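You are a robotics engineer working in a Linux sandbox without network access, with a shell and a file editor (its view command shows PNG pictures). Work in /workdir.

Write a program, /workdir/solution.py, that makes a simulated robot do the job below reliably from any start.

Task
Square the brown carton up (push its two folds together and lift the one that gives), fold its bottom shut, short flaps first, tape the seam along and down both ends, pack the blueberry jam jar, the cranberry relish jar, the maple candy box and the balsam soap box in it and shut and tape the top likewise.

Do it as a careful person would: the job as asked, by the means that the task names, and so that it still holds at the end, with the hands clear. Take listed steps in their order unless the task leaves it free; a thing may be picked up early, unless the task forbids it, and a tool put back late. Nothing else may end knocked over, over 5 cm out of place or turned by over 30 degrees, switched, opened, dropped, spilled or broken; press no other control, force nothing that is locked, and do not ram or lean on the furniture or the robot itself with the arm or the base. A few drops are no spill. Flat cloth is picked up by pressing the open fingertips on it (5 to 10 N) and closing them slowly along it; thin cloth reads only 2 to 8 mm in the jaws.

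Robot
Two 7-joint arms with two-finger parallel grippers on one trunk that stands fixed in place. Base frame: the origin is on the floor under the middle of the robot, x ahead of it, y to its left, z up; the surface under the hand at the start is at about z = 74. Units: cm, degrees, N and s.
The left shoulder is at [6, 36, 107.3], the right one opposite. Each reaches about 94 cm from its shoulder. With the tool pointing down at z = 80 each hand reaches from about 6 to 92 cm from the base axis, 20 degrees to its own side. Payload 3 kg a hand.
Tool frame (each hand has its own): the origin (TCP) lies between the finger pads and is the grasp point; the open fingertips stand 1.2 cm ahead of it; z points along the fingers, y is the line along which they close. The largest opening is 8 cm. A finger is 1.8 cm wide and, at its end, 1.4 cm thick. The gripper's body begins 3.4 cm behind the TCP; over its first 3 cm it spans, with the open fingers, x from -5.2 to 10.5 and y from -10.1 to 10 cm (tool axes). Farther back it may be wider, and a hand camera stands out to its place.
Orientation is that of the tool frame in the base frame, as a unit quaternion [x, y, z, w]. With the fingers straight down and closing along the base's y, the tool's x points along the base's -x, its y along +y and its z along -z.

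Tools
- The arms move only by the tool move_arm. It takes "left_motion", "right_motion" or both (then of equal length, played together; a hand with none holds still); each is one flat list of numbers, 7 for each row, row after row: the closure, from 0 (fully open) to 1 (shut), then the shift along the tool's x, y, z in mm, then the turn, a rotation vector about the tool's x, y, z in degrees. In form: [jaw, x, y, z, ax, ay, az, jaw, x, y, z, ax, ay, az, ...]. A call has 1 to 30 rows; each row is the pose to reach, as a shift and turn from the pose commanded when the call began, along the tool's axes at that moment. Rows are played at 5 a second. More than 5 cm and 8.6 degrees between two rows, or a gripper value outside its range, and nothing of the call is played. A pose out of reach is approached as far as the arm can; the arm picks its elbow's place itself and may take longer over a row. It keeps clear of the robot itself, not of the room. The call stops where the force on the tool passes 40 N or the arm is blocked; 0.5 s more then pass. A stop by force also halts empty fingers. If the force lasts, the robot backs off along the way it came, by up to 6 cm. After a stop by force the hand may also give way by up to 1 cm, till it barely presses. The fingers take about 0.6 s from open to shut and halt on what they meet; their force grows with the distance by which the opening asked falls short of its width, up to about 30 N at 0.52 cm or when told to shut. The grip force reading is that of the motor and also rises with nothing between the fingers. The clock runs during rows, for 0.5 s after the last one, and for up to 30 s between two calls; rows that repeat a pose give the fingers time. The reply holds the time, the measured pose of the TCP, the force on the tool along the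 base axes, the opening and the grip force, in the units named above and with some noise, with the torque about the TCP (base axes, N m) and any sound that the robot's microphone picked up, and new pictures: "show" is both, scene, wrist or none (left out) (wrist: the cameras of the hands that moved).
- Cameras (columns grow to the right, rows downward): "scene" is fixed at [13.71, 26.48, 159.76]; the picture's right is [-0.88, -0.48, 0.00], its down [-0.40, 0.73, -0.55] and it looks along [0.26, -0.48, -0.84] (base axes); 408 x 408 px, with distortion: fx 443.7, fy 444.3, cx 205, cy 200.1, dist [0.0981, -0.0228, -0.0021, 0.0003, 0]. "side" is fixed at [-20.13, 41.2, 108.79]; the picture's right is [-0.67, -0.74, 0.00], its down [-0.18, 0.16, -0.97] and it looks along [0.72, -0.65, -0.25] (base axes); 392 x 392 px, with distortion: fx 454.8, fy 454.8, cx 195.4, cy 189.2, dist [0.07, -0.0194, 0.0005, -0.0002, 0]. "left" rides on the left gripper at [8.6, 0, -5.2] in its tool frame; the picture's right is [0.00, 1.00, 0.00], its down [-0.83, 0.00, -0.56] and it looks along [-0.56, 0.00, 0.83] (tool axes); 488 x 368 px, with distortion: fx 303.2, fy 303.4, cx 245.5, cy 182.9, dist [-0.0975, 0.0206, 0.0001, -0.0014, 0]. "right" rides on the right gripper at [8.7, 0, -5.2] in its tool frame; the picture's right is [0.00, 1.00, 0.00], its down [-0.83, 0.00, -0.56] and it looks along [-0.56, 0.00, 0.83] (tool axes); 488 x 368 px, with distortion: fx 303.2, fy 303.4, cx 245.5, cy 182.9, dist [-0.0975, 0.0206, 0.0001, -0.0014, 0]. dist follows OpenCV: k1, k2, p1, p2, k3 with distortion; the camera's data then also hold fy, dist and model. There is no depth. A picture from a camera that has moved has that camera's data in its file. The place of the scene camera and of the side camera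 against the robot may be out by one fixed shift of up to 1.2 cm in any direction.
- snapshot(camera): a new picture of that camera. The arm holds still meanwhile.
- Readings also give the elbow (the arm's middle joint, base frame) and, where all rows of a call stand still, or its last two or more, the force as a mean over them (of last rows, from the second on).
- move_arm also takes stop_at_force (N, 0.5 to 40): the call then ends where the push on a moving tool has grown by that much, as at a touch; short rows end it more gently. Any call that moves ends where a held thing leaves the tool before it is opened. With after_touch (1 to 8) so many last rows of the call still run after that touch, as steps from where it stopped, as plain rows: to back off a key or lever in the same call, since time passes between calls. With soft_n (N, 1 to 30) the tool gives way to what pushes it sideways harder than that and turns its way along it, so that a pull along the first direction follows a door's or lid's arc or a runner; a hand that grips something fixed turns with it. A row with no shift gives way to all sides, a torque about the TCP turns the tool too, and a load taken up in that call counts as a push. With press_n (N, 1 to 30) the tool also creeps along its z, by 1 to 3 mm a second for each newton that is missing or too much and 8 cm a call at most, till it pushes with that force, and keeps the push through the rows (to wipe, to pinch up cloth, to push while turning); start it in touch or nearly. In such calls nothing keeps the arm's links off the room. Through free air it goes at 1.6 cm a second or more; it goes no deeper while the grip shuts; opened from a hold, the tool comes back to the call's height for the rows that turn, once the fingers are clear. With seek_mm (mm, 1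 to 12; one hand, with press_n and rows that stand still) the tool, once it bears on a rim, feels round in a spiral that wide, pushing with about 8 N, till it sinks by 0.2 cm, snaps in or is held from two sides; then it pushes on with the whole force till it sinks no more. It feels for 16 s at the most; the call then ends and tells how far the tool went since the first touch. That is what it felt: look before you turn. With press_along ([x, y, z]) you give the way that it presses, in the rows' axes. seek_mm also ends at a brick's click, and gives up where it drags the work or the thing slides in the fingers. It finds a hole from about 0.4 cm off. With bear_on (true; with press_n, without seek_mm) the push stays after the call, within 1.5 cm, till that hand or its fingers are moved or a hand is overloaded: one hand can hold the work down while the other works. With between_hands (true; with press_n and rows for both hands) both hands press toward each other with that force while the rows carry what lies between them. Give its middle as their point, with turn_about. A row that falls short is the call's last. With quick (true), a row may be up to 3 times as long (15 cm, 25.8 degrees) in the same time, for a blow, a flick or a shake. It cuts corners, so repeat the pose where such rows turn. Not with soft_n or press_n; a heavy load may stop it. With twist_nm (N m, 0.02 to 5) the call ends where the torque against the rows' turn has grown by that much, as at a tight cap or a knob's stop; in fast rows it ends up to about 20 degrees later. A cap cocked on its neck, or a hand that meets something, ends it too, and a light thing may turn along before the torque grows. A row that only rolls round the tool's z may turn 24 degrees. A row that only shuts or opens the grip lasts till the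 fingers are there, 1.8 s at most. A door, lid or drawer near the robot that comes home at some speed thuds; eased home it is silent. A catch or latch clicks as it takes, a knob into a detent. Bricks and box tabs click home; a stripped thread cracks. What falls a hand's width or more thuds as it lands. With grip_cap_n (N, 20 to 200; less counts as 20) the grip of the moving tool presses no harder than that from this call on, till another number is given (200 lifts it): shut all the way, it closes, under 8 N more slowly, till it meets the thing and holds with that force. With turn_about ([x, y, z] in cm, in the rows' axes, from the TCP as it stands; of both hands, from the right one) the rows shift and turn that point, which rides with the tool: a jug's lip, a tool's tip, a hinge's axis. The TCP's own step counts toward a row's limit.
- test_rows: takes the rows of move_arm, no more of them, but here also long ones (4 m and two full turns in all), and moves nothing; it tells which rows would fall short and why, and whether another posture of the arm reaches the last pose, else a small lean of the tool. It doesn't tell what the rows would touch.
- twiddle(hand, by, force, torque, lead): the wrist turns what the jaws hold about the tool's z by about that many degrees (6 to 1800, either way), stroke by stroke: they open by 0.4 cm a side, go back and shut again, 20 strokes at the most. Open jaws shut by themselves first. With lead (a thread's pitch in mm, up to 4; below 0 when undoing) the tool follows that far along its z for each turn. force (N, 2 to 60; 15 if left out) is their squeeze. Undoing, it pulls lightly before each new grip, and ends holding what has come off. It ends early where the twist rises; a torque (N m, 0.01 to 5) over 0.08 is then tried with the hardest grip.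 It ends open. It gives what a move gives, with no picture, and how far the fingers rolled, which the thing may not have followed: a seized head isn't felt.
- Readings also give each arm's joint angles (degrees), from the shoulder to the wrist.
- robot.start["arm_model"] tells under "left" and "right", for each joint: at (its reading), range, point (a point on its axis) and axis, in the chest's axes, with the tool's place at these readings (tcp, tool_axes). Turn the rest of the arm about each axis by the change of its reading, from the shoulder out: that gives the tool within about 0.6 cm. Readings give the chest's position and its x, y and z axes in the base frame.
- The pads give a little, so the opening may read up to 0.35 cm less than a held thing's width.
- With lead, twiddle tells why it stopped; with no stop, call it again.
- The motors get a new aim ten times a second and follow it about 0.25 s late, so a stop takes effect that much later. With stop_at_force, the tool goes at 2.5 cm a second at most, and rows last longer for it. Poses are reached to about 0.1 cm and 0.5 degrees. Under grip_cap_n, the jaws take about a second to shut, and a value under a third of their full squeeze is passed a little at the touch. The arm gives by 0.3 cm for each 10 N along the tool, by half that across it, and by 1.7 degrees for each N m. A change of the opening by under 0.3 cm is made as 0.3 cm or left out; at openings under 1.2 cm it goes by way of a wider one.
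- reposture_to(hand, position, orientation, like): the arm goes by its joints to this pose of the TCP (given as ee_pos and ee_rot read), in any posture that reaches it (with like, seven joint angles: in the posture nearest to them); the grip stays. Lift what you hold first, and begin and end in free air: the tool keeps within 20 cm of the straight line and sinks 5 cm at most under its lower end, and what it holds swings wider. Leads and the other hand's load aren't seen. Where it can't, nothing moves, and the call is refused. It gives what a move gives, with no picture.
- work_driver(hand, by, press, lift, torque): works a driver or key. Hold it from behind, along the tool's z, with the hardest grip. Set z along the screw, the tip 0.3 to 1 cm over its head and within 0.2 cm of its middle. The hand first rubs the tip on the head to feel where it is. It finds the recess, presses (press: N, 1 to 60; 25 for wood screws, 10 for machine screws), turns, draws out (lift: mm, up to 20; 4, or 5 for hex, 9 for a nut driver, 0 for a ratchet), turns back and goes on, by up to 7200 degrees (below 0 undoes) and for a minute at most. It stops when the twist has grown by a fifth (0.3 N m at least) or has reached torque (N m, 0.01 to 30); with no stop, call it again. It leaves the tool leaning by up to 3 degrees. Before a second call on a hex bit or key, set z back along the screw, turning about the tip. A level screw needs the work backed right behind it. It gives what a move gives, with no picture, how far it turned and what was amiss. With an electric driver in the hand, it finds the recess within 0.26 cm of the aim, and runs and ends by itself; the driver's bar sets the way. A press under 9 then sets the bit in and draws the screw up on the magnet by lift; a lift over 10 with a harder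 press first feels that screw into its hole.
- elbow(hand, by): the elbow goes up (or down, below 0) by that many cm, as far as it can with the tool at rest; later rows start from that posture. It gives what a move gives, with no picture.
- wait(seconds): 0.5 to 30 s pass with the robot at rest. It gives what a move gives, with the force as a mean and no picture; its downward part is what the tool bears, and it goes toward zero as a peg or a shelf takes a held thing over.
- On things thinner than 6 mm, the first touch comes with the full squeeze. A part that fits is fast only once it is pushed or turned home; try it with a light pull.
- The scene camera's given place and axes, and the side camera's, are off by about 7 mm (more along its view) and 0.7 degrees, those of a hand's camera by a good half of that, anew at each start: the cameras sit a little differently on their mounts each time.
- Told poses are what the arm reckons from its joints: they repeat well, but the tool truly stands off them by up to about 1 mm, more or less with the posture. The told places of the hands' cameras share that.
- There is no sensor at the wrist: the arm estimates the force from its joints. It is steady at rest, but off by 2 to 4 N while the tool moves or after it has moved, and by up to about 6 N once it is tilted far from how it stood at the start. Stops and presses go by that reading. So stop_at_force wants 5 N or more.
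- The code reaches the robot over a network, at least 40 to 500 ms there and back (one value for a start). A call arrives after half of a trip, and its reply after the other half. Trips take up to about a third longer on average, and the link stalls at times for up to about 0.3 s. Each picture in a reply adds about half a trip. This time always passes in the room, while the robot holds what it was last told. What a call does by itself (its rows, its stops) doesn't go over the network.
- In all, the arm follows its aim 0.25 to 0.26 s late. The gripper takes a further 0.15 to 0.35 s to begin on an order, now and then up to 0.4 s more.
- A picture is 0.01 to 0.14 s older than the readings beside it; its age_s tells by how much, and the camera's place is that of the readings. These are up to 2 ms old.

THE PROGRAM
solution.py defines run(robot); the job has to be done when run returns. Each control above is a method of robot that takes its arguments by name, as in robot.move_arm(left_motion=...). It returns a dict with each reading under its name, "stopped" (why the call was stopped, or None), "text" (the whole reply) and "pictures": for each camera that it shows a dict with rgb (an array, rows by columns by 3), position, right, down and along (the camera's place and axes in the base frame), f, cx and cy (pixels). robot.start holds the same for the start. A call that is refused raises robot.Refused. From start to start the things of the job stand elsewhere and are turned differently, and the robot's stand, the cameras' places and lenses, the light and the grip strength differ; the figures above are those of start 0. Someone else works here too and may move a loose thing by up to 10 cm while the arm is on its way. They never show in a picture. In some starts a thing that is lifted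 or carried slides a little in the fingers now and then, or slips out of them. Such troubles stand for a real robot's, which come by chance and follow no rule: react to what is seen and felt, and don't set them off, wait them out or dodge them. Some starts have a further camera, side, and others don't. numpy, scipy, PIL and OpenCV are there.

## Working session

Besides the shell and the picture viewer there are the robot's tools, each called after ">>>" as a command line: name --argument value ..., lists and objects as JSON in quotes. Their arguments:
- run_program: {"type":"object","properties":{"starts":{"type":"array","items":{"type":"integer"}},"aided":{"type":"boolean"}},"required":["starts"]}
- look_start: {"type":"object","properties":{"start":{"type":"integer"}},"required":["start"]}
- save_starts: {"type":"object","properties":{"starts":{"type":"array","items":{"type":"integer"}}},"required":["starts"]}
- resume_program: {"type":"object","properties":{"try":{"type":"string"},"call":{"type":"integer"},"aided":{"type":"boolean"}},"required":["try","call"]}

Start 0 reads:
time: 0.0
left_ee_pos: [63.22, 13.24, 106.37]
left_ee_rot: [0.001, 1.0, 0.001, 0.0]
left_contact_force: [0.0, 0.0, 0.0]
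left_wrist_torque: [0.0, 0.0, 0.0]
left_opening: 8.01
left_gripper_force: 0.0
left_joint angles: [17.2, 12.0, 4.9, 104.0, -1.2, 64.0, 22.4]
left_elbow: [19.79, 31.0, 136.5]
right_ee_pos: [44.27, -25.99, 101.74]
right_ee_rot: [0.004, 1.0, 0.003, 0.001]
right_contact_force: [0.0, 0.0, 0.0]
right_wrist_torque: [0.0, 0.0, 0.0]
right_opening: 8.01
right_gripper_force: 0.0
right_joint angles: [9.3, -22.8, 5.3, 150.9, 2.9, 51.7, 12.7]
right_elbow: [1.2, -35.99, 139.6]
chest position: [0.02, 0.02, 107.29]
chest axes: [[1.0, -0.0004, 0.0], [0.0004, 1.0, 0.0], [0.0, 0.0, 1.0]]
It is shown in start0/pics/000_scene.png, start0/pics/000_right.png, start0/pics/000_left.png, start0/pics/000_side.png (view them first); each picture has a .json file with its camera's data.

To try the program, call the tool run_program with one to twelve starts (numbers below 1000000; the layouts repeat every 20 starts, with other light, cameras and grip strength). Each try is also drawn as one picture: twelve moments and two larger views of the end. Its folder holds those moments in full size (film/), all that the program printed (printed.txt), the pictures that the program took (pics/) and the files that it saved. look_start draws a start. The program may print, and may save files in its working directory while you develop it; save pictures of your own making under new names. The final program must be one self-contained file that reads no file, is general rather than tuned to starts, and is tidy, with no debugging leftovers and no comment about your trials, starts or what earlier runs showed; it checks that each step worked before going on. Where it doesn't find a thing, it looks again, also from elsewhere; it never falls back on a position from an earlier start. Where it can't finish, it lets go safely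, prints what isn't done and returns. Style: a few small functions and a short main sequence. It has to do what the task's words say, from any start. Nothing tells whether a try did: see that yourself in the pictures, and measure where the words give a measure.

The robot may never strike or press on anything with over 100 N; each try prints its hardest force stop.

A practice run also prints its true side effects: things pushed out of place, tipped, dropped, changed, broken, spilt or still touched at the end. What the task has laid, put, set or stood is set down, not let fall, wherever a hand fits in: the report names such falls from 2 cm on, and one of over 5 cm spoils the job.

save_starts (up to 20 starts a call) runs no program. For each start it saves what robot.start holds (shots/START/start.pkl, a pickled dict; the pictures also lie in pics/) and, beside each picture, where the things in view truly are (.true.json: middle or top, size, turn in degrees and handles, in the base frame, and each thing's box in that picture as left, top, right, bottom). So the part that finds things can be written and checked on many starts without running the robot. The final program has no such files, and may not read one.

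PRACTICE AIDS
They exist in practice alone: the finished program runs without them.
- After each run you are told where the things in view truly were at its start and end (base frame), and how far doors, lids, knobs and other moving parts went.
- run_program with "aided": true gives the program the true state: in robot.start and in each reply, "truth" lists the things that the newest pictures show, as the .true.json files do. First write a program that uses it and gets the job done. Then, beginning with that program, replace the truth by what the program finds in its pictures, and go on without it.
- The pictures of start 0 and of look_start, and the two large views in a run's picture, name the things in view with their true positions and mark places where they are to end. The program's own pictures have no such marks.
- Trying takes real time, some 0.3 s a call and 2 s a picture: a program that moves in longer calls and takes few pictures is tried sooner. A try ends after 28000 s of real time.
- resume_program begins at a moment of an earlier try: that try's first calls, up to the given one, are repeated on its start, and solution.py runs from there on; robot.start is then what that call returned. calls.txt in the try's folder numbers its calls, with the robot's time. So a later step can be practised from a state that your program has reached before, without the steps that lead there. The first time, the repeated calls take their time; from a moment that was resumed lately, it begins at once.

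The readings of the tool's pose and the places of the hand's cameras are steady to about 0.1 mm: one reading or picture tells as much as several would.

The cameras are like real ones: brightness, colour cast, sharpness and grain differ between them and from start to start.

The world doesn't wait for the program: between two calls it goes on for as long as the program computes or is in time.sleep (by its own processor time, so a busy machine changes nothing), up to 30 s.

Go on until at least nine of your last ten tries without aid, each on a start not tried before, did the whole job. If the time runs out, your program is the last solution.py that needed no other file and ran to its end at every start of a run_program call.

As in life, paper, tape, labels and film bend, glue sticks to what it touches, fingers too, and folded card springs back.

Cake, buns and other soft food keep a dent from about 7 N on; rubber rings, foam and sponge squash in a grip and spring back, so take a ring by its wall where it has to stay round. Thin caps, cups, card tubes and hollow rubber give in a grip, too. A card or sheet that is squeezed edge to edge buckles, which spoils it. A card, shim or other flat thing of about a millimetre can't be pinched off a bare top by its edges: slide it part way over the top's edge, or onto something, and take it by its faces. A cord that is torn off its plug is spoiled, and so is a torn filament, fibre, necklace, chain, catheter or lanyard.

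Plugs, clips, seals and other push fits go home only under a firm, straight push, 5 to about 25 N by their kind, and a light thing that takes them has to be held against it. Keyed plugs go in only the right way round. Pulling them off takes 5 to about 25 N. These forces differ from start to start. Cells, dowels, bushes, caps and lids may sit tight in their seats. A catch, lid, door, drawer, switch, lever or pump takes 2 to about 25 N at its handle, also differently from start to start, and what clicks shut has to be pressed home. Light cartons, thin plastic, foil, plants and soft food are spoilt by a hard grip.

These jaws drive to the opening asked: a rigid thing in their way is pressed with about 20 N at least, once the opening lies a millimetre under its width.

```bash
cd /workdir; ls -laR . | head -50; for f in start0/pics/*.json; do echo $f; cat $f; echo; done; nproc; free -g; python3 -c "import numpy, scipy, cv2, PIL; print(numpy.__version__, scipy.__version__, cv2.__version__, PIL.__version__)"; pip list 2>/dev/null
```

```text
.:
total 16
drwxr-xr-x  4 agent agent 4096 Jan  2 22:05 .
drwxr-xr-x 22 root  root  4096 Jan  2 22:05 ..
drwxr-xr-x  2 agent agent 4096 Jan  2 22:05 pics
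drwxr-xr-x  3 agent agent 4096 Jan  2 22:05 start0

./pics:
total 8
drwxr-xr-x 2 agent agent 4096 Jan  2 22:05 .
drwxr-xr-x 4 agent agent 4096 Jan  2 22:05 ..

./start0:
total 12
drwxr-xr-x 3 agent agent 4096 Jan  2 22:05 .
drwxr-xr-x 4 agent agent 4096 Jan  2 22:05 ..
drwxr-xr-x 2 agent agent 4096 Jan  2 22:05 pics

./start0/pics:
total 1060
drwxr-xr-x 2 agent agent   4096 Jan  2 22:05 .
drwxr-xr-x 3 agent agent   4096 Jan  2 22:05 ..
-rw-r--r-- 1 agent agent    273 Jan  1  1970 000_left.json
-rw-r--r-- 1 agent agent 270638 Jan  1  1970 000_left.png
-rw-r--r-- 1 agent agent    273 Jan  1  1970 000_right.json
-rw-r--r-- 1 agent agent 275696 Jan  1  1970 000_right.png
-rw-r--r-- 1 agent agent    275 Jan  1  1970 000_scene.json
-rw-r--r-- 1 agent agent 255406 Jan  1  1970 000_scene.png
-rw-r--r-- 1 agent agent    272 Jan  1  1970 000_side.json
-rw-r--r-- 1 agent agent 248660 Jan  1  1970 000_side.png
start0/pics/000_left.json
{"position": [54.62, 13.22, 111.61], "right": [0.0013, 1.0, 0.0003], "down": [0.8272, -0.0012, 0.5618], "along": [0.5618, -0.0005, -0.8272], "f": 303.2, "cx": 245.5, "cy": 182.9, "fy": 303.4, "dist": [-0.0975, 0.0206, 0.0001, -0.0014, 0], "model": "radial", "age_s": 0.021}
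start0/pics/000_right.json
{"position": [35.62, -25.98, 107.03], "right": [0.0066, 1.0, 0.0044], "down": [0.8256, -0.008, 0.5642], "along": [0.5642, -0.0001, -0.8256], "f": 303.2, "cx": 245.5, "cy": 182.9, "fy": 303.4, "dist": [-0.0975, 0.0206, 0.0001, -0.0014, 0], "model": "radial", "age_s": 0.052}
start0/pics/000_scene.json
{"position": [13.71, 26.48, 159.76], "right": [-0.877, -0.4805, 0.0], "down": [-0.4016, 0.7331, -0.5489], "along": [0.2637, -0.4814, -0.8359], "f": 443.7, "cx": 205.0, "cy": 200.1, "fy": 444.3, "dist": [0.0981, -0.0228, -0.0021, 0.0003, 0], "model": "radial", "age_s": 0.056}
start0/pics/000_side.json
{"position": [-20.13, 41.2, 108.79], "right": [-0.6693, -0.743, 0.0], "down": [-0.1828, 0.1646, -0.9693], "along": [0.7202, -0.6487, -0.246], "f": 454.8, "cx": 195.4, "cy": 189.2, "fy": 454.8, "dist": [0.07, -0.0194, 0.0005, -0.0002, 0], "model": "radial", "age_s": 0.071}
2
               total        used        free      shared  buff/cache   available
Mem:               3           0           3           0           0           3
Swap:              0           0           0
2.3.5 1.16.1 4.12.0 12.3.0
```

View /workdir/start0/pics/000_scene.png

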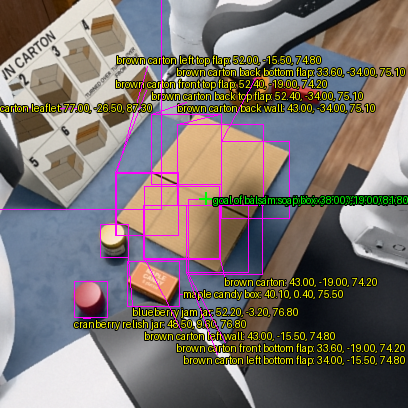

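View /workdir/start0/pics/000_right.png

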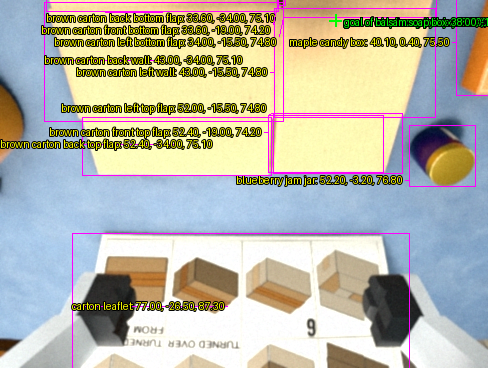

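View /workdir/start0/pics/000_left.png

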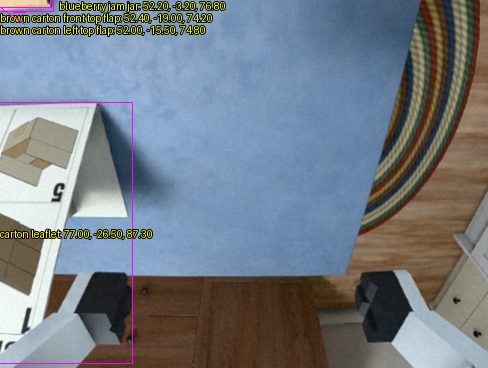

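View /workdir/start0/pics/000_side.png

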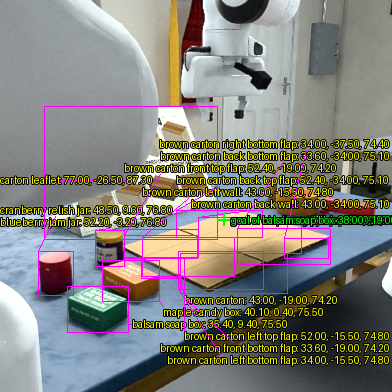

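>>> save_starts --starts '[0,1,2,3,4,5,6,7,8,9,10,11,12,13,14,15,16,17,18,19]'

```text
shots/0: start.pkl, pics/000_scene.true.json, pics/000_right.true.json, pics/000_left.true.json, pics/000_side.true.json
shots/1: start.pkl, pics/000_scene.true.json, pics/000_right.true.json, pics/000_left.true.json, pics/000_side.true.json
shots/2: start.pkl, pics/000_scene.true.json, pics/000_right.true.json, pics/000_left.true.json, pics/000_side.true.json
shots/3: start.pkl, pics/000_scene.true.json, pics/000_right.true.json, pics/000_left.true.json, pics/000_side.true.json
shots/4: start.pkl, pics/000_scene.true.json, pics/000_right.true.json, pics/000_left.true.json, pics/000_side.true.json
shots/5: start.pkl, pics/000_scene.true.json, pics/000_right.true.json, pics/000_left.true.json, pics/000_side.true.json
shots/6: start.pkl, pics/000_scene.true.json, pics/000_right.true.json, pics/000_left.true.json, pics/000_side.true.json
shots/7: start.pkl, pics/000_scene.true.json, pics/000_right.true.json, pics/000_left.true.json, pics/000_side.true.json
shots/8: start.pkl, pics/000_scene.true.json, pics/000_right.true.json, pics/000_left.true.json, pics/000_side.true.json
shots/9: start.pkl, pics/000_scene.true.json, pics/000_right.true.json, pics/000_left.true.json, pics/000_side.true.json
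shots/10: start.pkl, pics/000_scene.true.json, pics/000_right.true.json, pics/000_left.true.json, pics/000_side.true.json
shots/11: start.pkl, pics/000_scene.true.json, pics/000_right.true.json, pics/000_left.true.json, pics/000_side.true.json
shots/12: start.pkl, pics/000_scene.true.json, pics/000_right.true.json, pics/000_left.true.json, pics/000_side.true.json
shots/13: start.pkl, pics/000_scene.true.json, pics/000_right.true.json, pics/000_left.true.json, pics/000_side.true.json
shots/14: start.pkl, pics/000_scene.true.json, pics/000_right.true.json, pics/000_left.true.json, pics/000_side.true.json
shots/15: start.pkl, pics/000_scene.true.json, pics/000_right.true.json, pics/000_left.true.json, pics/000_side.true.json
shots/16: start.pkl, pics/000_scene.true.json, pics/000_right.true.json, pics/000_left.true.json, pics/000_side.true.json
shots/17: start.pkl, pics/000_scene.true.json, pics/000_right.true.json, pics/000_left.true.json, pics/000_side.true.json
shots/18: start.pkl, pics/000_scene.true.json, pics/000_right.true.json, pics/000_left.true.json, pics/000_side.true.json
shots/19: start.pkl, pics/000_scene.true.json, pics/000_right.true.json, pics/000_left.true.json, pics/000_side.true.json
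```

```bash
cd /workdir; ls -R shots/0; for c in scene right left side; do echo $c; cat shots/0/pics/000_$c.true.json; echo; done; python3 -c "
import pickle
s=pickle.load(open('shots/0/start.pkl','rb'))
for k,v in s.items():
    if k=='pictures':
        for c,p in v.items(): print(c,{a:(b if a!='rgb' else b.shape) for a,b in p.items()})
    else: print(k,':',v)
"
```

```text
shots/0:
pics
start.pkl

shots/0/pics:
000_left.json
000_left.png
000_left.true.json
000_right.json
000_right.png
000_right.true.json
000_scene.json
000_scene.png
000_scene.true.json
000_side.json
000_side.png
000_side.true.json
scene
{"time_s": 0.0, "things": [{"name": "brown carton", "centre": [43.0, -19.0, 74.2], "size": [22.0, 11.1, 0.4], "yaw": -90.0, "tilt": 0, "foot_top_z": [74.0, 74.3], "box": [143, 205, 220, 259]}, {"name": "blueberry jam jar", "centre": [52.2, -3.2, 76.8], "size": [5.2, 5.2, 5.6], "yaw": -174.0, "tilt": 0, "foot_top_z": [74.0, 79.6], "box": [100, 224, 128, 257]}, {"name": "brown carton inside", "top": [38.0, -19.0, 81.8], "size": [20.8, 13.8], "yaw": -90.0}, {"name": "cranberry relish jar", "centre": [48.5, 9.6, 76.8], "size": [5.2, 5.2, 5.6], "yaw": 71.0, "tilt": 0, "foot_top_z": [74.0, 79.6], "box": [74, 281, 107, 317]}, {"name": "maple candy box", "centre": [40.1, 0.4, 75.5], "size": [9.0, 5.0, 3.0], "yaw": -177.0, "tilt": 0, "foot_top_z": [74.0, 77.0], "box": [127, 261, 179, 306]}, {"name": "balsam soap box", "centre": [35.4, 9.4, 75.5], "size": [7.5, 4.8, 3.0], "yaw": -167.0, "tilt": 0, "foot_top_z": [74.0, 77.0]}, {"name": "brown carton back wall", "centre": [43.0, -34.0, 75.1], "moves": "turns", "axis": [-1.0, 0.0, 0.0], "pivot": [43.0, -45.0, 74.9], "now": 178.0, "shut_open": [90.0, 0.0], "box": [177, 124, 263, 205]}, {"name": "brown carton left wall", "centre":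 [43.0, -15.5, 74.8], "moves": "turns", "axis": [-1.0, 0.0, 0.0], "pivot": [43.0, -23.0, 74.9], "now": 2.0, "shut_open": [90.0, 0.0], "box": [144, 186, 219, 258]}, {"name": "brown carton back top flap", "centre": [52.4, -34.0, 75.1], "handles": [[55.3, -34.0, 75.1]], "moves": "turns", "axis": [0.0, 1.0, 0.0], "pivot": [48.6, -34.0, 75.1], "now": 0.0, "shut_open": [90.0, 0.0], "box": [151, 114, 221, 184]}, {"name": "brown carton front top flap", "centre": [52.4, -19.0, 74.2], "handles": [[55.4, -19.0, 74.2]], "moves": "turns", "axis": [0.0, -1.0, 0.0], "pivot": [48.6, -19.0, 74.2], "now": 0.0, "shut_open": [90.0, 0.0], "box": [115, 172, 178, 235]}, {"name": "brown carton back bottom flap", "centre": [33.6, -34.0, 75.1], "handles": [[30.6, -37.6, 75.1]], "moves": "turns", "axis": [0.0, -1.0, 0.0], "pivot": [37.4, -34.0, 75.1], "now": 0.0, "shut_open": [90.0, 0.0], "box": [221, 141, 289, 218]}, {"name": "brown carton left top flap", "centre": [52.0, -15.5, 74.8], "handles": [[55.0, -15.5, 74.8]], "moves": "turns", "axis": [0.0, 1.0, -0.03], "pivot": [48.2, -15.5, 74.8], "now": 0.0, "shut_open": [90.0, 0.0], "box": [116, 173, 178, 235]}, {"name": "brown carton front bottom flap", "centre": [33.6, -19.0, 74.2], "handles": [[30.6, -15.4, 74.2]], "moves": "turns", "axis": [0.0, 1.0, 0.0], "pivot": [37.4, -19.0, 74.2], "now": 0.0, "shut_open": [90.0, 0.0], "box": [188, 199, 262, 274]}, {"name": "brown carton left bottom flap", "centre": [34.0, -15.5, 74.8], "handles": [[31.0, -17.9, 74.9]], "moves": "turns", "axis": [0.0, -1.0, 0.03], "pivot": [37.8, -15.5, 74.8], "now": 0.0, "shut_open": [90.0, 0.0], "box": [186, 205, 248, 272]}, {"name": "brown carton right bottom flap", "centre": [34.0, -37.5, 74.4], "handles": [[31.0, -35.1, 74.4]], "moves": "turns", "axis": [0.0, 1.0, -0.03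], "pivot": [37.8, -37.5, 74.4], "now": -0.0, "shut_open": [90.0, 0.0]}, {"name": "carton leaflet", "centre": [77.0, -26.5, 87.3], "size": [42.0, 19.3, 26.5], "yaw": -90.0, "tilt": 0, "foot_top_z": [74.0, 100.5], "box": [-4, -15, 161, 209]}]}
right
{"time_s": 0.0, "things": [{"name": "brown carton", "centre": [43.0, -19.0, 74.2], "size": [22.0, 11.1, 0.4], "yaw": -90.0, "tilt": 0, "foot_top_z": [74.0, 74.3]}, {"name": "blueberry jam jar", "centre": [52.2, -3.2, 76.8], "size": [5.2, 5.2, 5.6], "yaw": -174.0, "tilt": 0, "foot_top_z": [74.0, 79.6], "box": [409, 125, 475, 186]}, {"name": "brown carton inside", "top": [38.0, -19.0, 81.8], "size": [20.8, 13.8], "yaw": -90.0}, {"name": "cranberry relish jar", "centre": [48.5, 9.6, 76.8], "size": [5.2, 5.2, 5.6], "yaw": 71.0, "tilt": 0, "foot_top_z": [74.0, 79.6]}, {"name": "maple candy box", "centre": [40.1, 0.4, 75.5], "size": [9.0, 5.0, 3.0], "yaw": -177.0, "tilt": 0, "foot_top_z": [74.0, 77.0], "box": [456, -6, 495, 95]}, {"name": "balsam soap box", "centre": [35.4, 9.4, 75.5], "size": [7.5, 4.8, 3.0], "yaw": -167.0, "tilt": 0, "foot_top_z": [74.0, 77.0]}, {"name": "brown carton back wall", "centre": [43.0, -34.0, 75.1], "moves": "turns", "axis": [-1.0, 0.0, 0.0], "pivot": [43.0, -45.0, 74.9], "now": 178.0, "shut_open": [90.0, 0.0], "box": [44, 2, 283, 121]}, {"name": "brown carton left wall", "centre": [43.0, -15.5, 74.8], "moves": "turns", "axis": [-1.0, 0.0, 0.0], "pivot": [43.0, -23.0, 74.9], "now": 2.0, "shut_open": [90.0, 0.0], "box": [274, 8, 435, 117]}, {"name": "brown carton back top flap", "centre": [52.4, -34.0, 75.1], "handles": [[55.3, -34.0, 75.1]], "moves": "turns", "axis": [0.0, 1.0, 0.0], "pivot": [48.6, -34.0, 75.1], "now": 0.0, "shut_open": [90.0, 0.0], "box": [82, 117, 271, 175]}, {"name": "brown carton front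 top flap", "centre": [52.4, -19.0, 74.2], "handles": [[55.4, -19.0, 74.2]], "moves": "turns", "axis": [0.0, -1.0, 0.0], "pivot": [48.6, -19.0, 74.2], "now": 0.0, "shut_open": [90.0, 0.0], "box": [268, 115, 383, 172]}, {"name": "brown carton back bottom flap", "centre": [33.6, -34.0, 75.1], "handles": [[30.6, -37.6, 75.1]], "moves": "turns", "axis": [0.0, -1.0, 0.0], "pivot": [37.4, -34.0, 75.1], "now": 0.0, "shut_open": [90.0, 0.0], "box": [46, -15, 278, 11]}, {"name": "brown carton left top flap", "centre": [52.0, -15.5, 74.8], "handles": [[55.0, -15.5, 74.8]], "moves": "turns", "axis": [0.0, 1.0, -0.03], "pivot": [48.2, -15.5, 74.8], "now": 0.0, "shut_open": [90.0, 0.0], "box": [273, 113, 402, 173]}, {"name": "brown carton front bottom flap", "centre": [33.6, -19.0, 74.2], "handles": [[30.6, -15.4, 74.2]], "moves": "turns", "axis": [0.0, 1.0, 0.0], "pivot": [37.4, -19.0, 74.2], "now": 0.0, "shut_open": [90.0, 0.0], "box": [277, -15, 285, 5]}, {"name": "brown carton left bottom flap", "centre": [34.0, -15.5, 74.8], "handles": [[31.0, -17.9, 74.9]], "moves": "turns", "axis": [0.0, -1.0, 0.03], "pivot": [37.8, -15.5, 74.8], "now": 0.0, "shut_open": [90.0, 0.0], "box": [283, -15, 436, 17]}, {"name": "brown carton right bottom flap", "centre": [34.0, -37.5, 74.4], "handles": [[31.0, -35.1, 74.4]], "moves": "turns", "axis": [0.0, 1.0, -0.03], "pivot": [37.8, -37.5, 74.4], "now": -0.0, "shut_open": [90.0, 0.0]}, {"name": "carton leaflet", "centre": [77.0, -26.5, 87.3], "size": [42.0, 19.3, 26.5], "yaw": -90.0, "tilt": 0, "foot_top_z": [74.0, 100.5], "box": [72, 233, 409, 376]}]}
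left
{"time_s": 0.0, "things": [{"name": "brown carton", "centre": [43.0, -19.0, 74.2], "size": [22.0, 11.1, 0.4], "yaw": -90.0, "tilt": 0, "foot_top_z": [74.0, 74.3]}, {"name": "blueberry jam jar", "centre": [52.2, -3.2, 76.8], "size": [5.2, 5.2, 5.6], "yaw": -174.0, "tilt": 0, "foot_top_z": [74.0, 79.6], "box": [59, -11, 100, -7]}, {"name": "brown carton inside", "top": [38.0, -19.0, 81.8], "size": [20.8, 13.8], "yaw": -90.0}, {"name": "cranberry relish jar", "centre": [48.5, 9.6, 76.8], "size": [5.2, 5.2, 5.6], "yaw": 71.0, "tilt": 0, "foot_top_z": [74.0, 79.6]}, {"name": "maple candy box", "centre": [40.1, 0.4, 75.5], "size": [9.0, 5.0, 3.0], "yaw": -177.0, "tilt": 0, "foot_top_z": [74.0, 77.0]}, {"name": "balsam soap box", "centre": [35.4, 9.4, 75.5], "size": [7.5, 4.8, 3.0], "yaw": -167.0, "tilt": 0, "foot_top_z": [74.0, 77.0]}, {"name": "brown carton back wall", "centre": [43.0, -34.0, 75.1], "moves": "turns", "axis": [-1.0, 0.0, 0.0], "pivot": [43.0, -45.0, 74.9], "now": 178.0, "shut_open": [90.0, 0.0]}, {"name": "brown carton left wall", "centre": [43.0, -15.5, 74.8], "moves": "turns", "axis": [-1.0, 0.0, 0.0], "pivot": [43.0, -23.0, 74.9], "now": 2.0, "shut_open": [90.0, 0.0]}, {"name": "brown carton back top flap", "centre": [52.4, -34.0, 75.1], "handles": [[55.3, -34.0, 75.1]], "moves": "turns", "axis": [0.0, 1.0, 0.0], "pivot": [48.6, -34.0, 75.1], "now": 0.0, "shut_open": [90.0, 0.0]}, {"name": "brown carton front top flap", "centre": [52.4, -19.0, 74.2], "handles": [[55.4, -19.0, 74.2]], "moves": "turns", "axis": [0.0, -1.0, 0.0], "pivot": [48.6, -19.0, 74.2], "now": 0.0, "shut_open": [90.0, 0.0], "box": [-2, -9, 53, 11]}, {"name": "brown carton back bottom flap", "centre": [33.6, -34.0, 75.1], "handles": [[30.6, -37.6, 75.1]], "moves": "turns", "axis": [0.0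, -1.0, 0.0], "pivot": [37.4, -34.0, 75.1], "now": 0.0, "shut_open": [90.0, 0.0]}, {"name": "brown carton left top flap", "centre": [52.0, -15.5, 74.8], "handles": [[55.0, -15.5, 74.8]], "moves": "turns", "axis": [0.0, 1.0, -0.03], "pivot": [48.2, -15.5, 74.8], "now": 0.0, "shut_open": [90.0, 0.0], "box": [-2, -8, 50, 7]}, {"name": "brown carton front bottom flap", "centre": [33.6, -19.0, 74.2], "handles": [[30.6, -15.4, 74.2]], "moves": "turns", "axis": [0.0, 1.0, 0.0], "pivot": [37.4, -19.0, 74.2], "now": 0.0, "shut_open": [90.0, 0.0]}, {"name": "brown carton left bottom flap", "centre": [34.0, -15.5, 74.8], "handles": [[31.0, -17.9, 74.9]], "moves": "turns", "axis": [0.0, -1.0, 0.03], "pivot": [37.8, -15.5, 74.8], "now": 0.0, "shut_open": [90.0, 0.0]}, {"name": "brown carton right bottom flap", "centre": [34.0, -37.5, 74.4], "handles": [[31.0, -35.1, 74.4]], "moves": "turns", "axis": [0.0, 1.0, -0.03], "pivot": [37.8, -37.5, 74.4], "now": -0.0, "shut_open": [90.0, 0.0]}, {"name": "carton leaflet", "centre": [77.0, -26.5, 87.3], "size": [42.0, 19.3, 26.5], "yaw": -90.0, "tilt": 0, "foot_top_z": [74.0, 100.5], "box": [-7, 102, 132, 363]}]}
side
{"time_s": 0.0, "things": [{"name": "brown carton", "centre": [43.0, -19.0, 74.2], "size": [22.0, 11.1, 0.4], "yaw": -90.0, "tilt": 0, "foot_top_z": [74.0, 74.3], "box": [141, 258, 180, 278]}, {"name": "blueberry jam jar", "centre": [52.2, -3.2, 76.8], "size": [5.2, 5.2, 5.6], "yaw": -174.0, "tilt": 0, "foot_top_z": [74.0, 79.6], "box": [95, 230, 124, 266]}, {"name": "brown carton inside", "top": [38.0, -19.0, 81.8], "size": [20.8, 13.8], "yaw": -90.0}, {"name": "cranberry relish jar", "centre": [48.5, 9.6, 76.8], "size": [5.2, 5.2, 5.6], "yaw": 71.0, "tilt": 0, "foot_top_z": [74.0, 79.6], "box": [38, 251, 73, 295]}, {"name": "maple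 candy box", "centre": [40.1, 0.4, 75.5], "size": [9.0, 5.0, 3.0], "yaw": -177.0, "tilt": 0, "foot_top_z": [74.0, 77.0], "box": [102, 260, 159, 301]}, {"name": "balsam soap box", "centre": [35.4, 9.4, 75.5], "size": [7.5, 4.8, 3.0], "yaw": -167.0, "tilt": 0, "foot_top_z": [74.0, 77.0], "box": [67, 286, 128, 332]}, {"name": "brown carton back wall", "centre": [43.0, -34.0, 75.1], "moves": "turns", "axis": [-1.0, 0.0, 0.0], "pivot": [43.0, -45.0, 74.9], "now": 178.0, "shut_open": [90.0, 0.0], "box": [198, 217, 301, 253]}, {"name": "brown carton left wall", "centre": [43.0, -15.5, 74.8], "moves": "turns", "axis": [-1.0, 0.0, 0.0], "pivot": [43.0, -23.0, 74.9], "now": 2.0, "shut_open": [90.0, 0.0], "box": [142, 237, 234, 276]}, {"name": "brown carton back top flap", "centre": [52.4, -34.0, 75.1], "handles": [[55.3, -34.0, 75.1]], "moves": "turns", "axis": [0.0, 1.0, 0.0], "pivot": [48.6, -34.0, 75.1], "now": 0.0, "shut_open": [90.0, 0.0], "box": [176, 210, 262, 237]}, {"name": "brown carton front top flap", "centre": [52.4, -19.0, 74.2], "handles": [[55.4, -19.0, 74.2]], "moves": "turns", "axis": [0.0, -1.0, 0.0], "pivot": [48.6, -19.0, 74.2], "now": 0.0, "shut_open": [90.0, 0.0], "box": [124, 235, 197, 258]}, {"name": "brown carton back bottom flap", "centre": [33.6, -34.0, 75.1], "handles": [[30.6, -37.6, 75.1]], "moves": "turns", "axis": [0.0, -1.0, 0.0], "pivot": [37.4, -34.0, 75.1], "now": 0.0, "shut_open": [90.0, 0.0], "box": [237, 228, 330, 264]}, {"name": "brown carton left top flap", "centre": [52.0, -15.5, 74.8], "handles": [[55.0, -15.5, 74.8]], "moves": "turns", "axis": [0.0, 1.0, -0.03], "pivot": [48.2, -15.5, 74.8], "now": 0.0, "shut_open": [90.0, 0.0], "box": [124, 229, 198, 257]}, {"name": "brown carton front bottom flap", "centre": [33.6, -19.0, 74.2], "handles":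 [[30.6, -15.4, 74.2]], "moves": "turns", "axis": [0.0, 1.0, 0.0], "pivot": [37.4, -19.0, 74.2], "now": 0.0, "shut_open": [90.0, 0.0], "box": [180, 253, 287, 293]}, {"name": "brown carton left bottom flap", "centre": [34.0, -15.5, 74.8], "handles": [[31.0, -17.9, 74.9]], "moves": "turns", "axis": [0.0, -1.0, 0.03], "pivot": [37.8, -15.5, 74.8], "now": 0.0, "shut_open": [90.0, 0.0], "box": [178, 251, 263, 289]}, {"name": "brown carton right bottom flap", "centre": [34.0, -37.5, 74.4], "handles": [[31.0, -35.1, 74.4]], "moves": "turns", "axis": [0.0, 1.0, -0.03], "pivot": [37.8, -37.5, 74.4], "now": -0.0, "shut_open": [90.0, 0.0], "box": [284, 238, 328, 258]}, {"name": "carton leaflet", "centre": [77.0, -26.5, 87.3], "size": [42.0, 19.3, 26.5], "yaw": -90.0, "tilt": 0, "foot_top_z": [74.0, 100.5], "box": [44, 106, 217, 239]}]}
stopped : None
text : time: 0.0
left_ee_pos: [63.22, 13.24, 106.37]
left_ee_rot: [0.001, 1.0, 0.001, 0.0]
left_contact_force: [0.0, 0.0, 0.0]
left_wrist_torque: [0.0, 0.0, 0.0]
left_opening: 8.01
left_gripper_force: 0.0
left_joint angles: [17.2, 12.0, 4.9, 104.0, -1.2, 64.0, 22.4]
left_elbow: [19.79, 31.0, 136.5]
right_ee_pos: [44.27, -25.99, 101.74]
right_ee_rot: [0.004, 1.0, 0.003, 0.001]
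right_contact_force: [0.0, 0.0, 0.0]
right_wrist_torque: [0.0, 0.0, 0.0]
right_opening: 8.01
right_gripper_force: 0.0
right_joint angles: [9.3, -22.8, 5.3, 150.9, 2.9, 51.7, 12.7]
right_elbow: [1.2, -35.99, 139.6]
chest position: [0.02, 0.02, 107.29]
chest axes: [[1.0, -0.0004, 0.0], [0.0004, 1.0, 0.0], [0.0, 0.0, 1.0]]
time : 0.0
left_ee_pos : [63.22, 13.24, 106.37]
left_ee_rot : [0.001, 1.0, 0.001, 0.0]
left_contact_force : [0.0, 0.0, 0.0]
left_wrist_torque : [0.0, 0.0, 0.0]
left_opening : 8.01
left_gripper_force : 0.0
left_joint angles : [17.2, 12.0, 4.9, 104.0, -1.2, 64.0, 22.4]
left_elbow : [19.79, 31.0, 136.5]
right_ee_pos : [44.27, -25.99, 101.74]
right_ee_rot : [0.004, 1.0, 0.003, 0.001]
right_contact_force : [0.0, 0.0, 0.0]
right_wrist_torque : [0.0, 0.0, 0.0]
right_opening : 8.01
right_gripper_force : 0.0
right_joint angles : [9.3, -22.8, 5.3, 150.9, 2.9, 51.7, 12.7]
right_elbow : [1.2, -35.99, 139.6]
chest position : [0.02, 0.02, 107.29]
chest axes : [[1.0, -0.0004, 0.0], [0.0004, 1.0, 0.0], [0.0, 0.0, 1.0]]
scene {'position': array([ 13.71,  26.48, 159.76]), 'right': array([-0.877 , -0.4805,  0.    ]), 'down': array([-0.4016,  0.7331, -0.5489]), 'along': array([ 0.2637, -0.4814, -0.8359]), 'f': 443.7, 'cx': 205.0, 'cy': 200.1, 'fy': 444.3, 'dist': array([ 0.0981, -0.0228, -0.0021,  0.0003,  0.    ]), 'model': 'radial', 'age_s': 0.056, 'rgb': (408, 408, 3)}
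right {'position': array([ 35.62, -25.98, 107.03]), 'right': array([0.0066, 1.    , 0.0044]), 'down': array([ 0.8256, -0.008 ,  0.5642]), 'along': array([ 5.642e-01, -1.000e-04, -8.256e-01]), 'f': 303.2, 'cx': 245.5, 'cy': 182.9, 'fy': 303.4, 'dist': array([-0.0975,  0.0206,  0.0001, -0.0014,  0.    ]), 'model': 'radial', 'age_s': 0.052, 'rgb': (368, 488, 3)}
left {'position': array([ 54.62,  13.22, 111.61]), 'right': array([1.3e-03, 1.0e+00, 3.0e-04]), 'down': array([ 0.8272, -0.0012,  0.5618]), 'along': array([ 5.618e-01, -5.000e-04, -8.272e-01]), 'f': 303.2, 'cx': 245.5, 'cy': 182.9, 'fy': 303.4, 'dist': array([-0.0975,  0.0206,  0.0001, -0.0014,  0.    ]), 'model': 'radial', 'age_s': 0.021, 'rgb': (368, 488, 3)}
side {'position': array([-20.13,  41.2 , 108.79]), 'right': array([-0.6693, -0.743 ,  0.    ]), 'down': array([-0.1828,  0.1646, -0.9693]), 'along': array([ 0.7202, -0.6487, -0.246 ]), 'f': 454.8, 'cx': 195.4, 'cy': 189.2, 'fy': 454.8, 'dist': array([ 0.07  , -0.0194,  0.0005, -0.0002,  0.    ]), 'model': 'radial', 'age_s': 0.071, 'rgb': (392, 392, 3)}
arm_model : {'left': {'at': [17.17, 12.05, 4.87, 103.99, -1.18, 64.04, 22.41], 'range': [[-164.0, 164.0], [-99.0, 99.0], [-164.0, 164.0], [6.0, 174.0], [-164.0, 164.0], [-33.0, 179.0], [-209.0, 119.0]], 'point': [[6.0, 36.0, 0.0], [6.0, 36.0, 0.0], [12.3, 34.05, 30.9], [19.78, 31.01, 29.19], [55.08, 16.61, 19.78], [55.08, 16.61, 19.78], [63.21, 13.25, 9.07]], 'axis': [[0.0, 0.0, -1.0], [0.2953, 0.9554, 0.0], [-0.1994, 0.0616, -0.978], [0.3736, 0.9274, -0.0177], [-0.8308, 0.3431, 0.4382], [0.382, 0.9242, 0.0007], [0.0002, -0.0009, 1.0]], 'slides': [False, False, False, False, False, False, False], 'tcp': [63.21, 13.26, -0.93], 'tool_axes': [[-1.0, 0.0009, 0.0002], [0.0009, 1.0, 0.0009], [-0.0002, 0.0009, -1.0]]},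 'right': {'at': [9.26, -22.8, 5.33, 150.85, 2.95, 51.69, 12.74], 'range': [[-164.0, 164.0], [-99.0, 99.0], [-164.0, 164.0], [6.0, 174.0], [-164.0, 164.0], [-33.0, 179.0], [-209.0, 119.0]], 'point': [[6.0, -36.0, 0.0], [6.0, -36.0, 0.0], [-6.09, -37.97, 29.13], [1.26, -36.0, 32.31], [35.64, -27.95, 15.1], [35.64, -27.95, 15.1], [44.26, -26.02, 4.43]], 'axis': [[0.0, 0.0, 1.0], [-0.1609, 0.987, 0.0], [-0.3825, -0.0624, 0.9218], [-0.2447, 0.9689, -0.036], [0.768, 0.1711, -0.6171], [-0.214, 0.9768, 0.0044], [0.0026, 0.0051, -1.0]], 'slides': [False, False, False, False, False, False, False], 'tcp': [44.29, -25.96, -5.57], 'tool_axes': [[-1.0, 0.0067, -0.0025], [0.0067, 1.0, 0.0051], [0.0026, 0.0051, -1.0]]}}
```

```bash
cd /workdir; mkdir -p tmp; cat > tools_m.py <<'E'
import cv2, numpy as np, sys
def mont(files, out, cols=2, scale=2, labels=None):
    ims=[cv2.imread(f) if isinstance(f,str) else f for f in files]
    ims=[cv2.resize(i,None,fx=scale,fy=scale,interpolation=cv2.INTER_CUBIC if scale>=1 else cv2.INTER_AREA) for i in ims]
    h=max(i.shape[0] for i in ims); w=max(i.shape[1] for i in ims)
    rows=(len(ims)+cols-1)//cols
    M=np.zeros((rows*h,cols*w,3),np.uint8)
    for k,i in enumerate(ims):
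        r,c=divmod(k,cols); M[r*h:r*h+i.shape[0],c*w:c*w+i.shape[1]]=i
        if labels: cv2.putText(M,str(labels[k]),(c*w+4,r*h+16),0,0.55,(0,255,255),2)
    cv2.imwrite(out,M)
if __name__=='__main__':
    out=sys.argv[1]; cols=int(sys.argv[2]); sc=float(sys.argv[3]); f=sys.argv[4:]
    mont(f,out,cols,sc,[x.split('/')[-1][:-4] for x in f])
E
python3 tools_m.py tmp/a.png 2 2 shots/0/pics/000_{scene,side,right,left}.png
python3 -c "
from tools_m import *
mont([f'shots/{i}/pics/000_scene.png' for i in range(20)],'tmp/b.png',5,1,list(range(20)))
mont([f'shots/{i}/pics/000_right.png' for i in range(20)],'tmp/c.png',5,0.8,list(range(20)))
mont([f'shots/{i}/pics/000_side.png' for i in range(20)],'tmp/d.png',5,1,list(range(20)))
"
```

```text
(no output)
```

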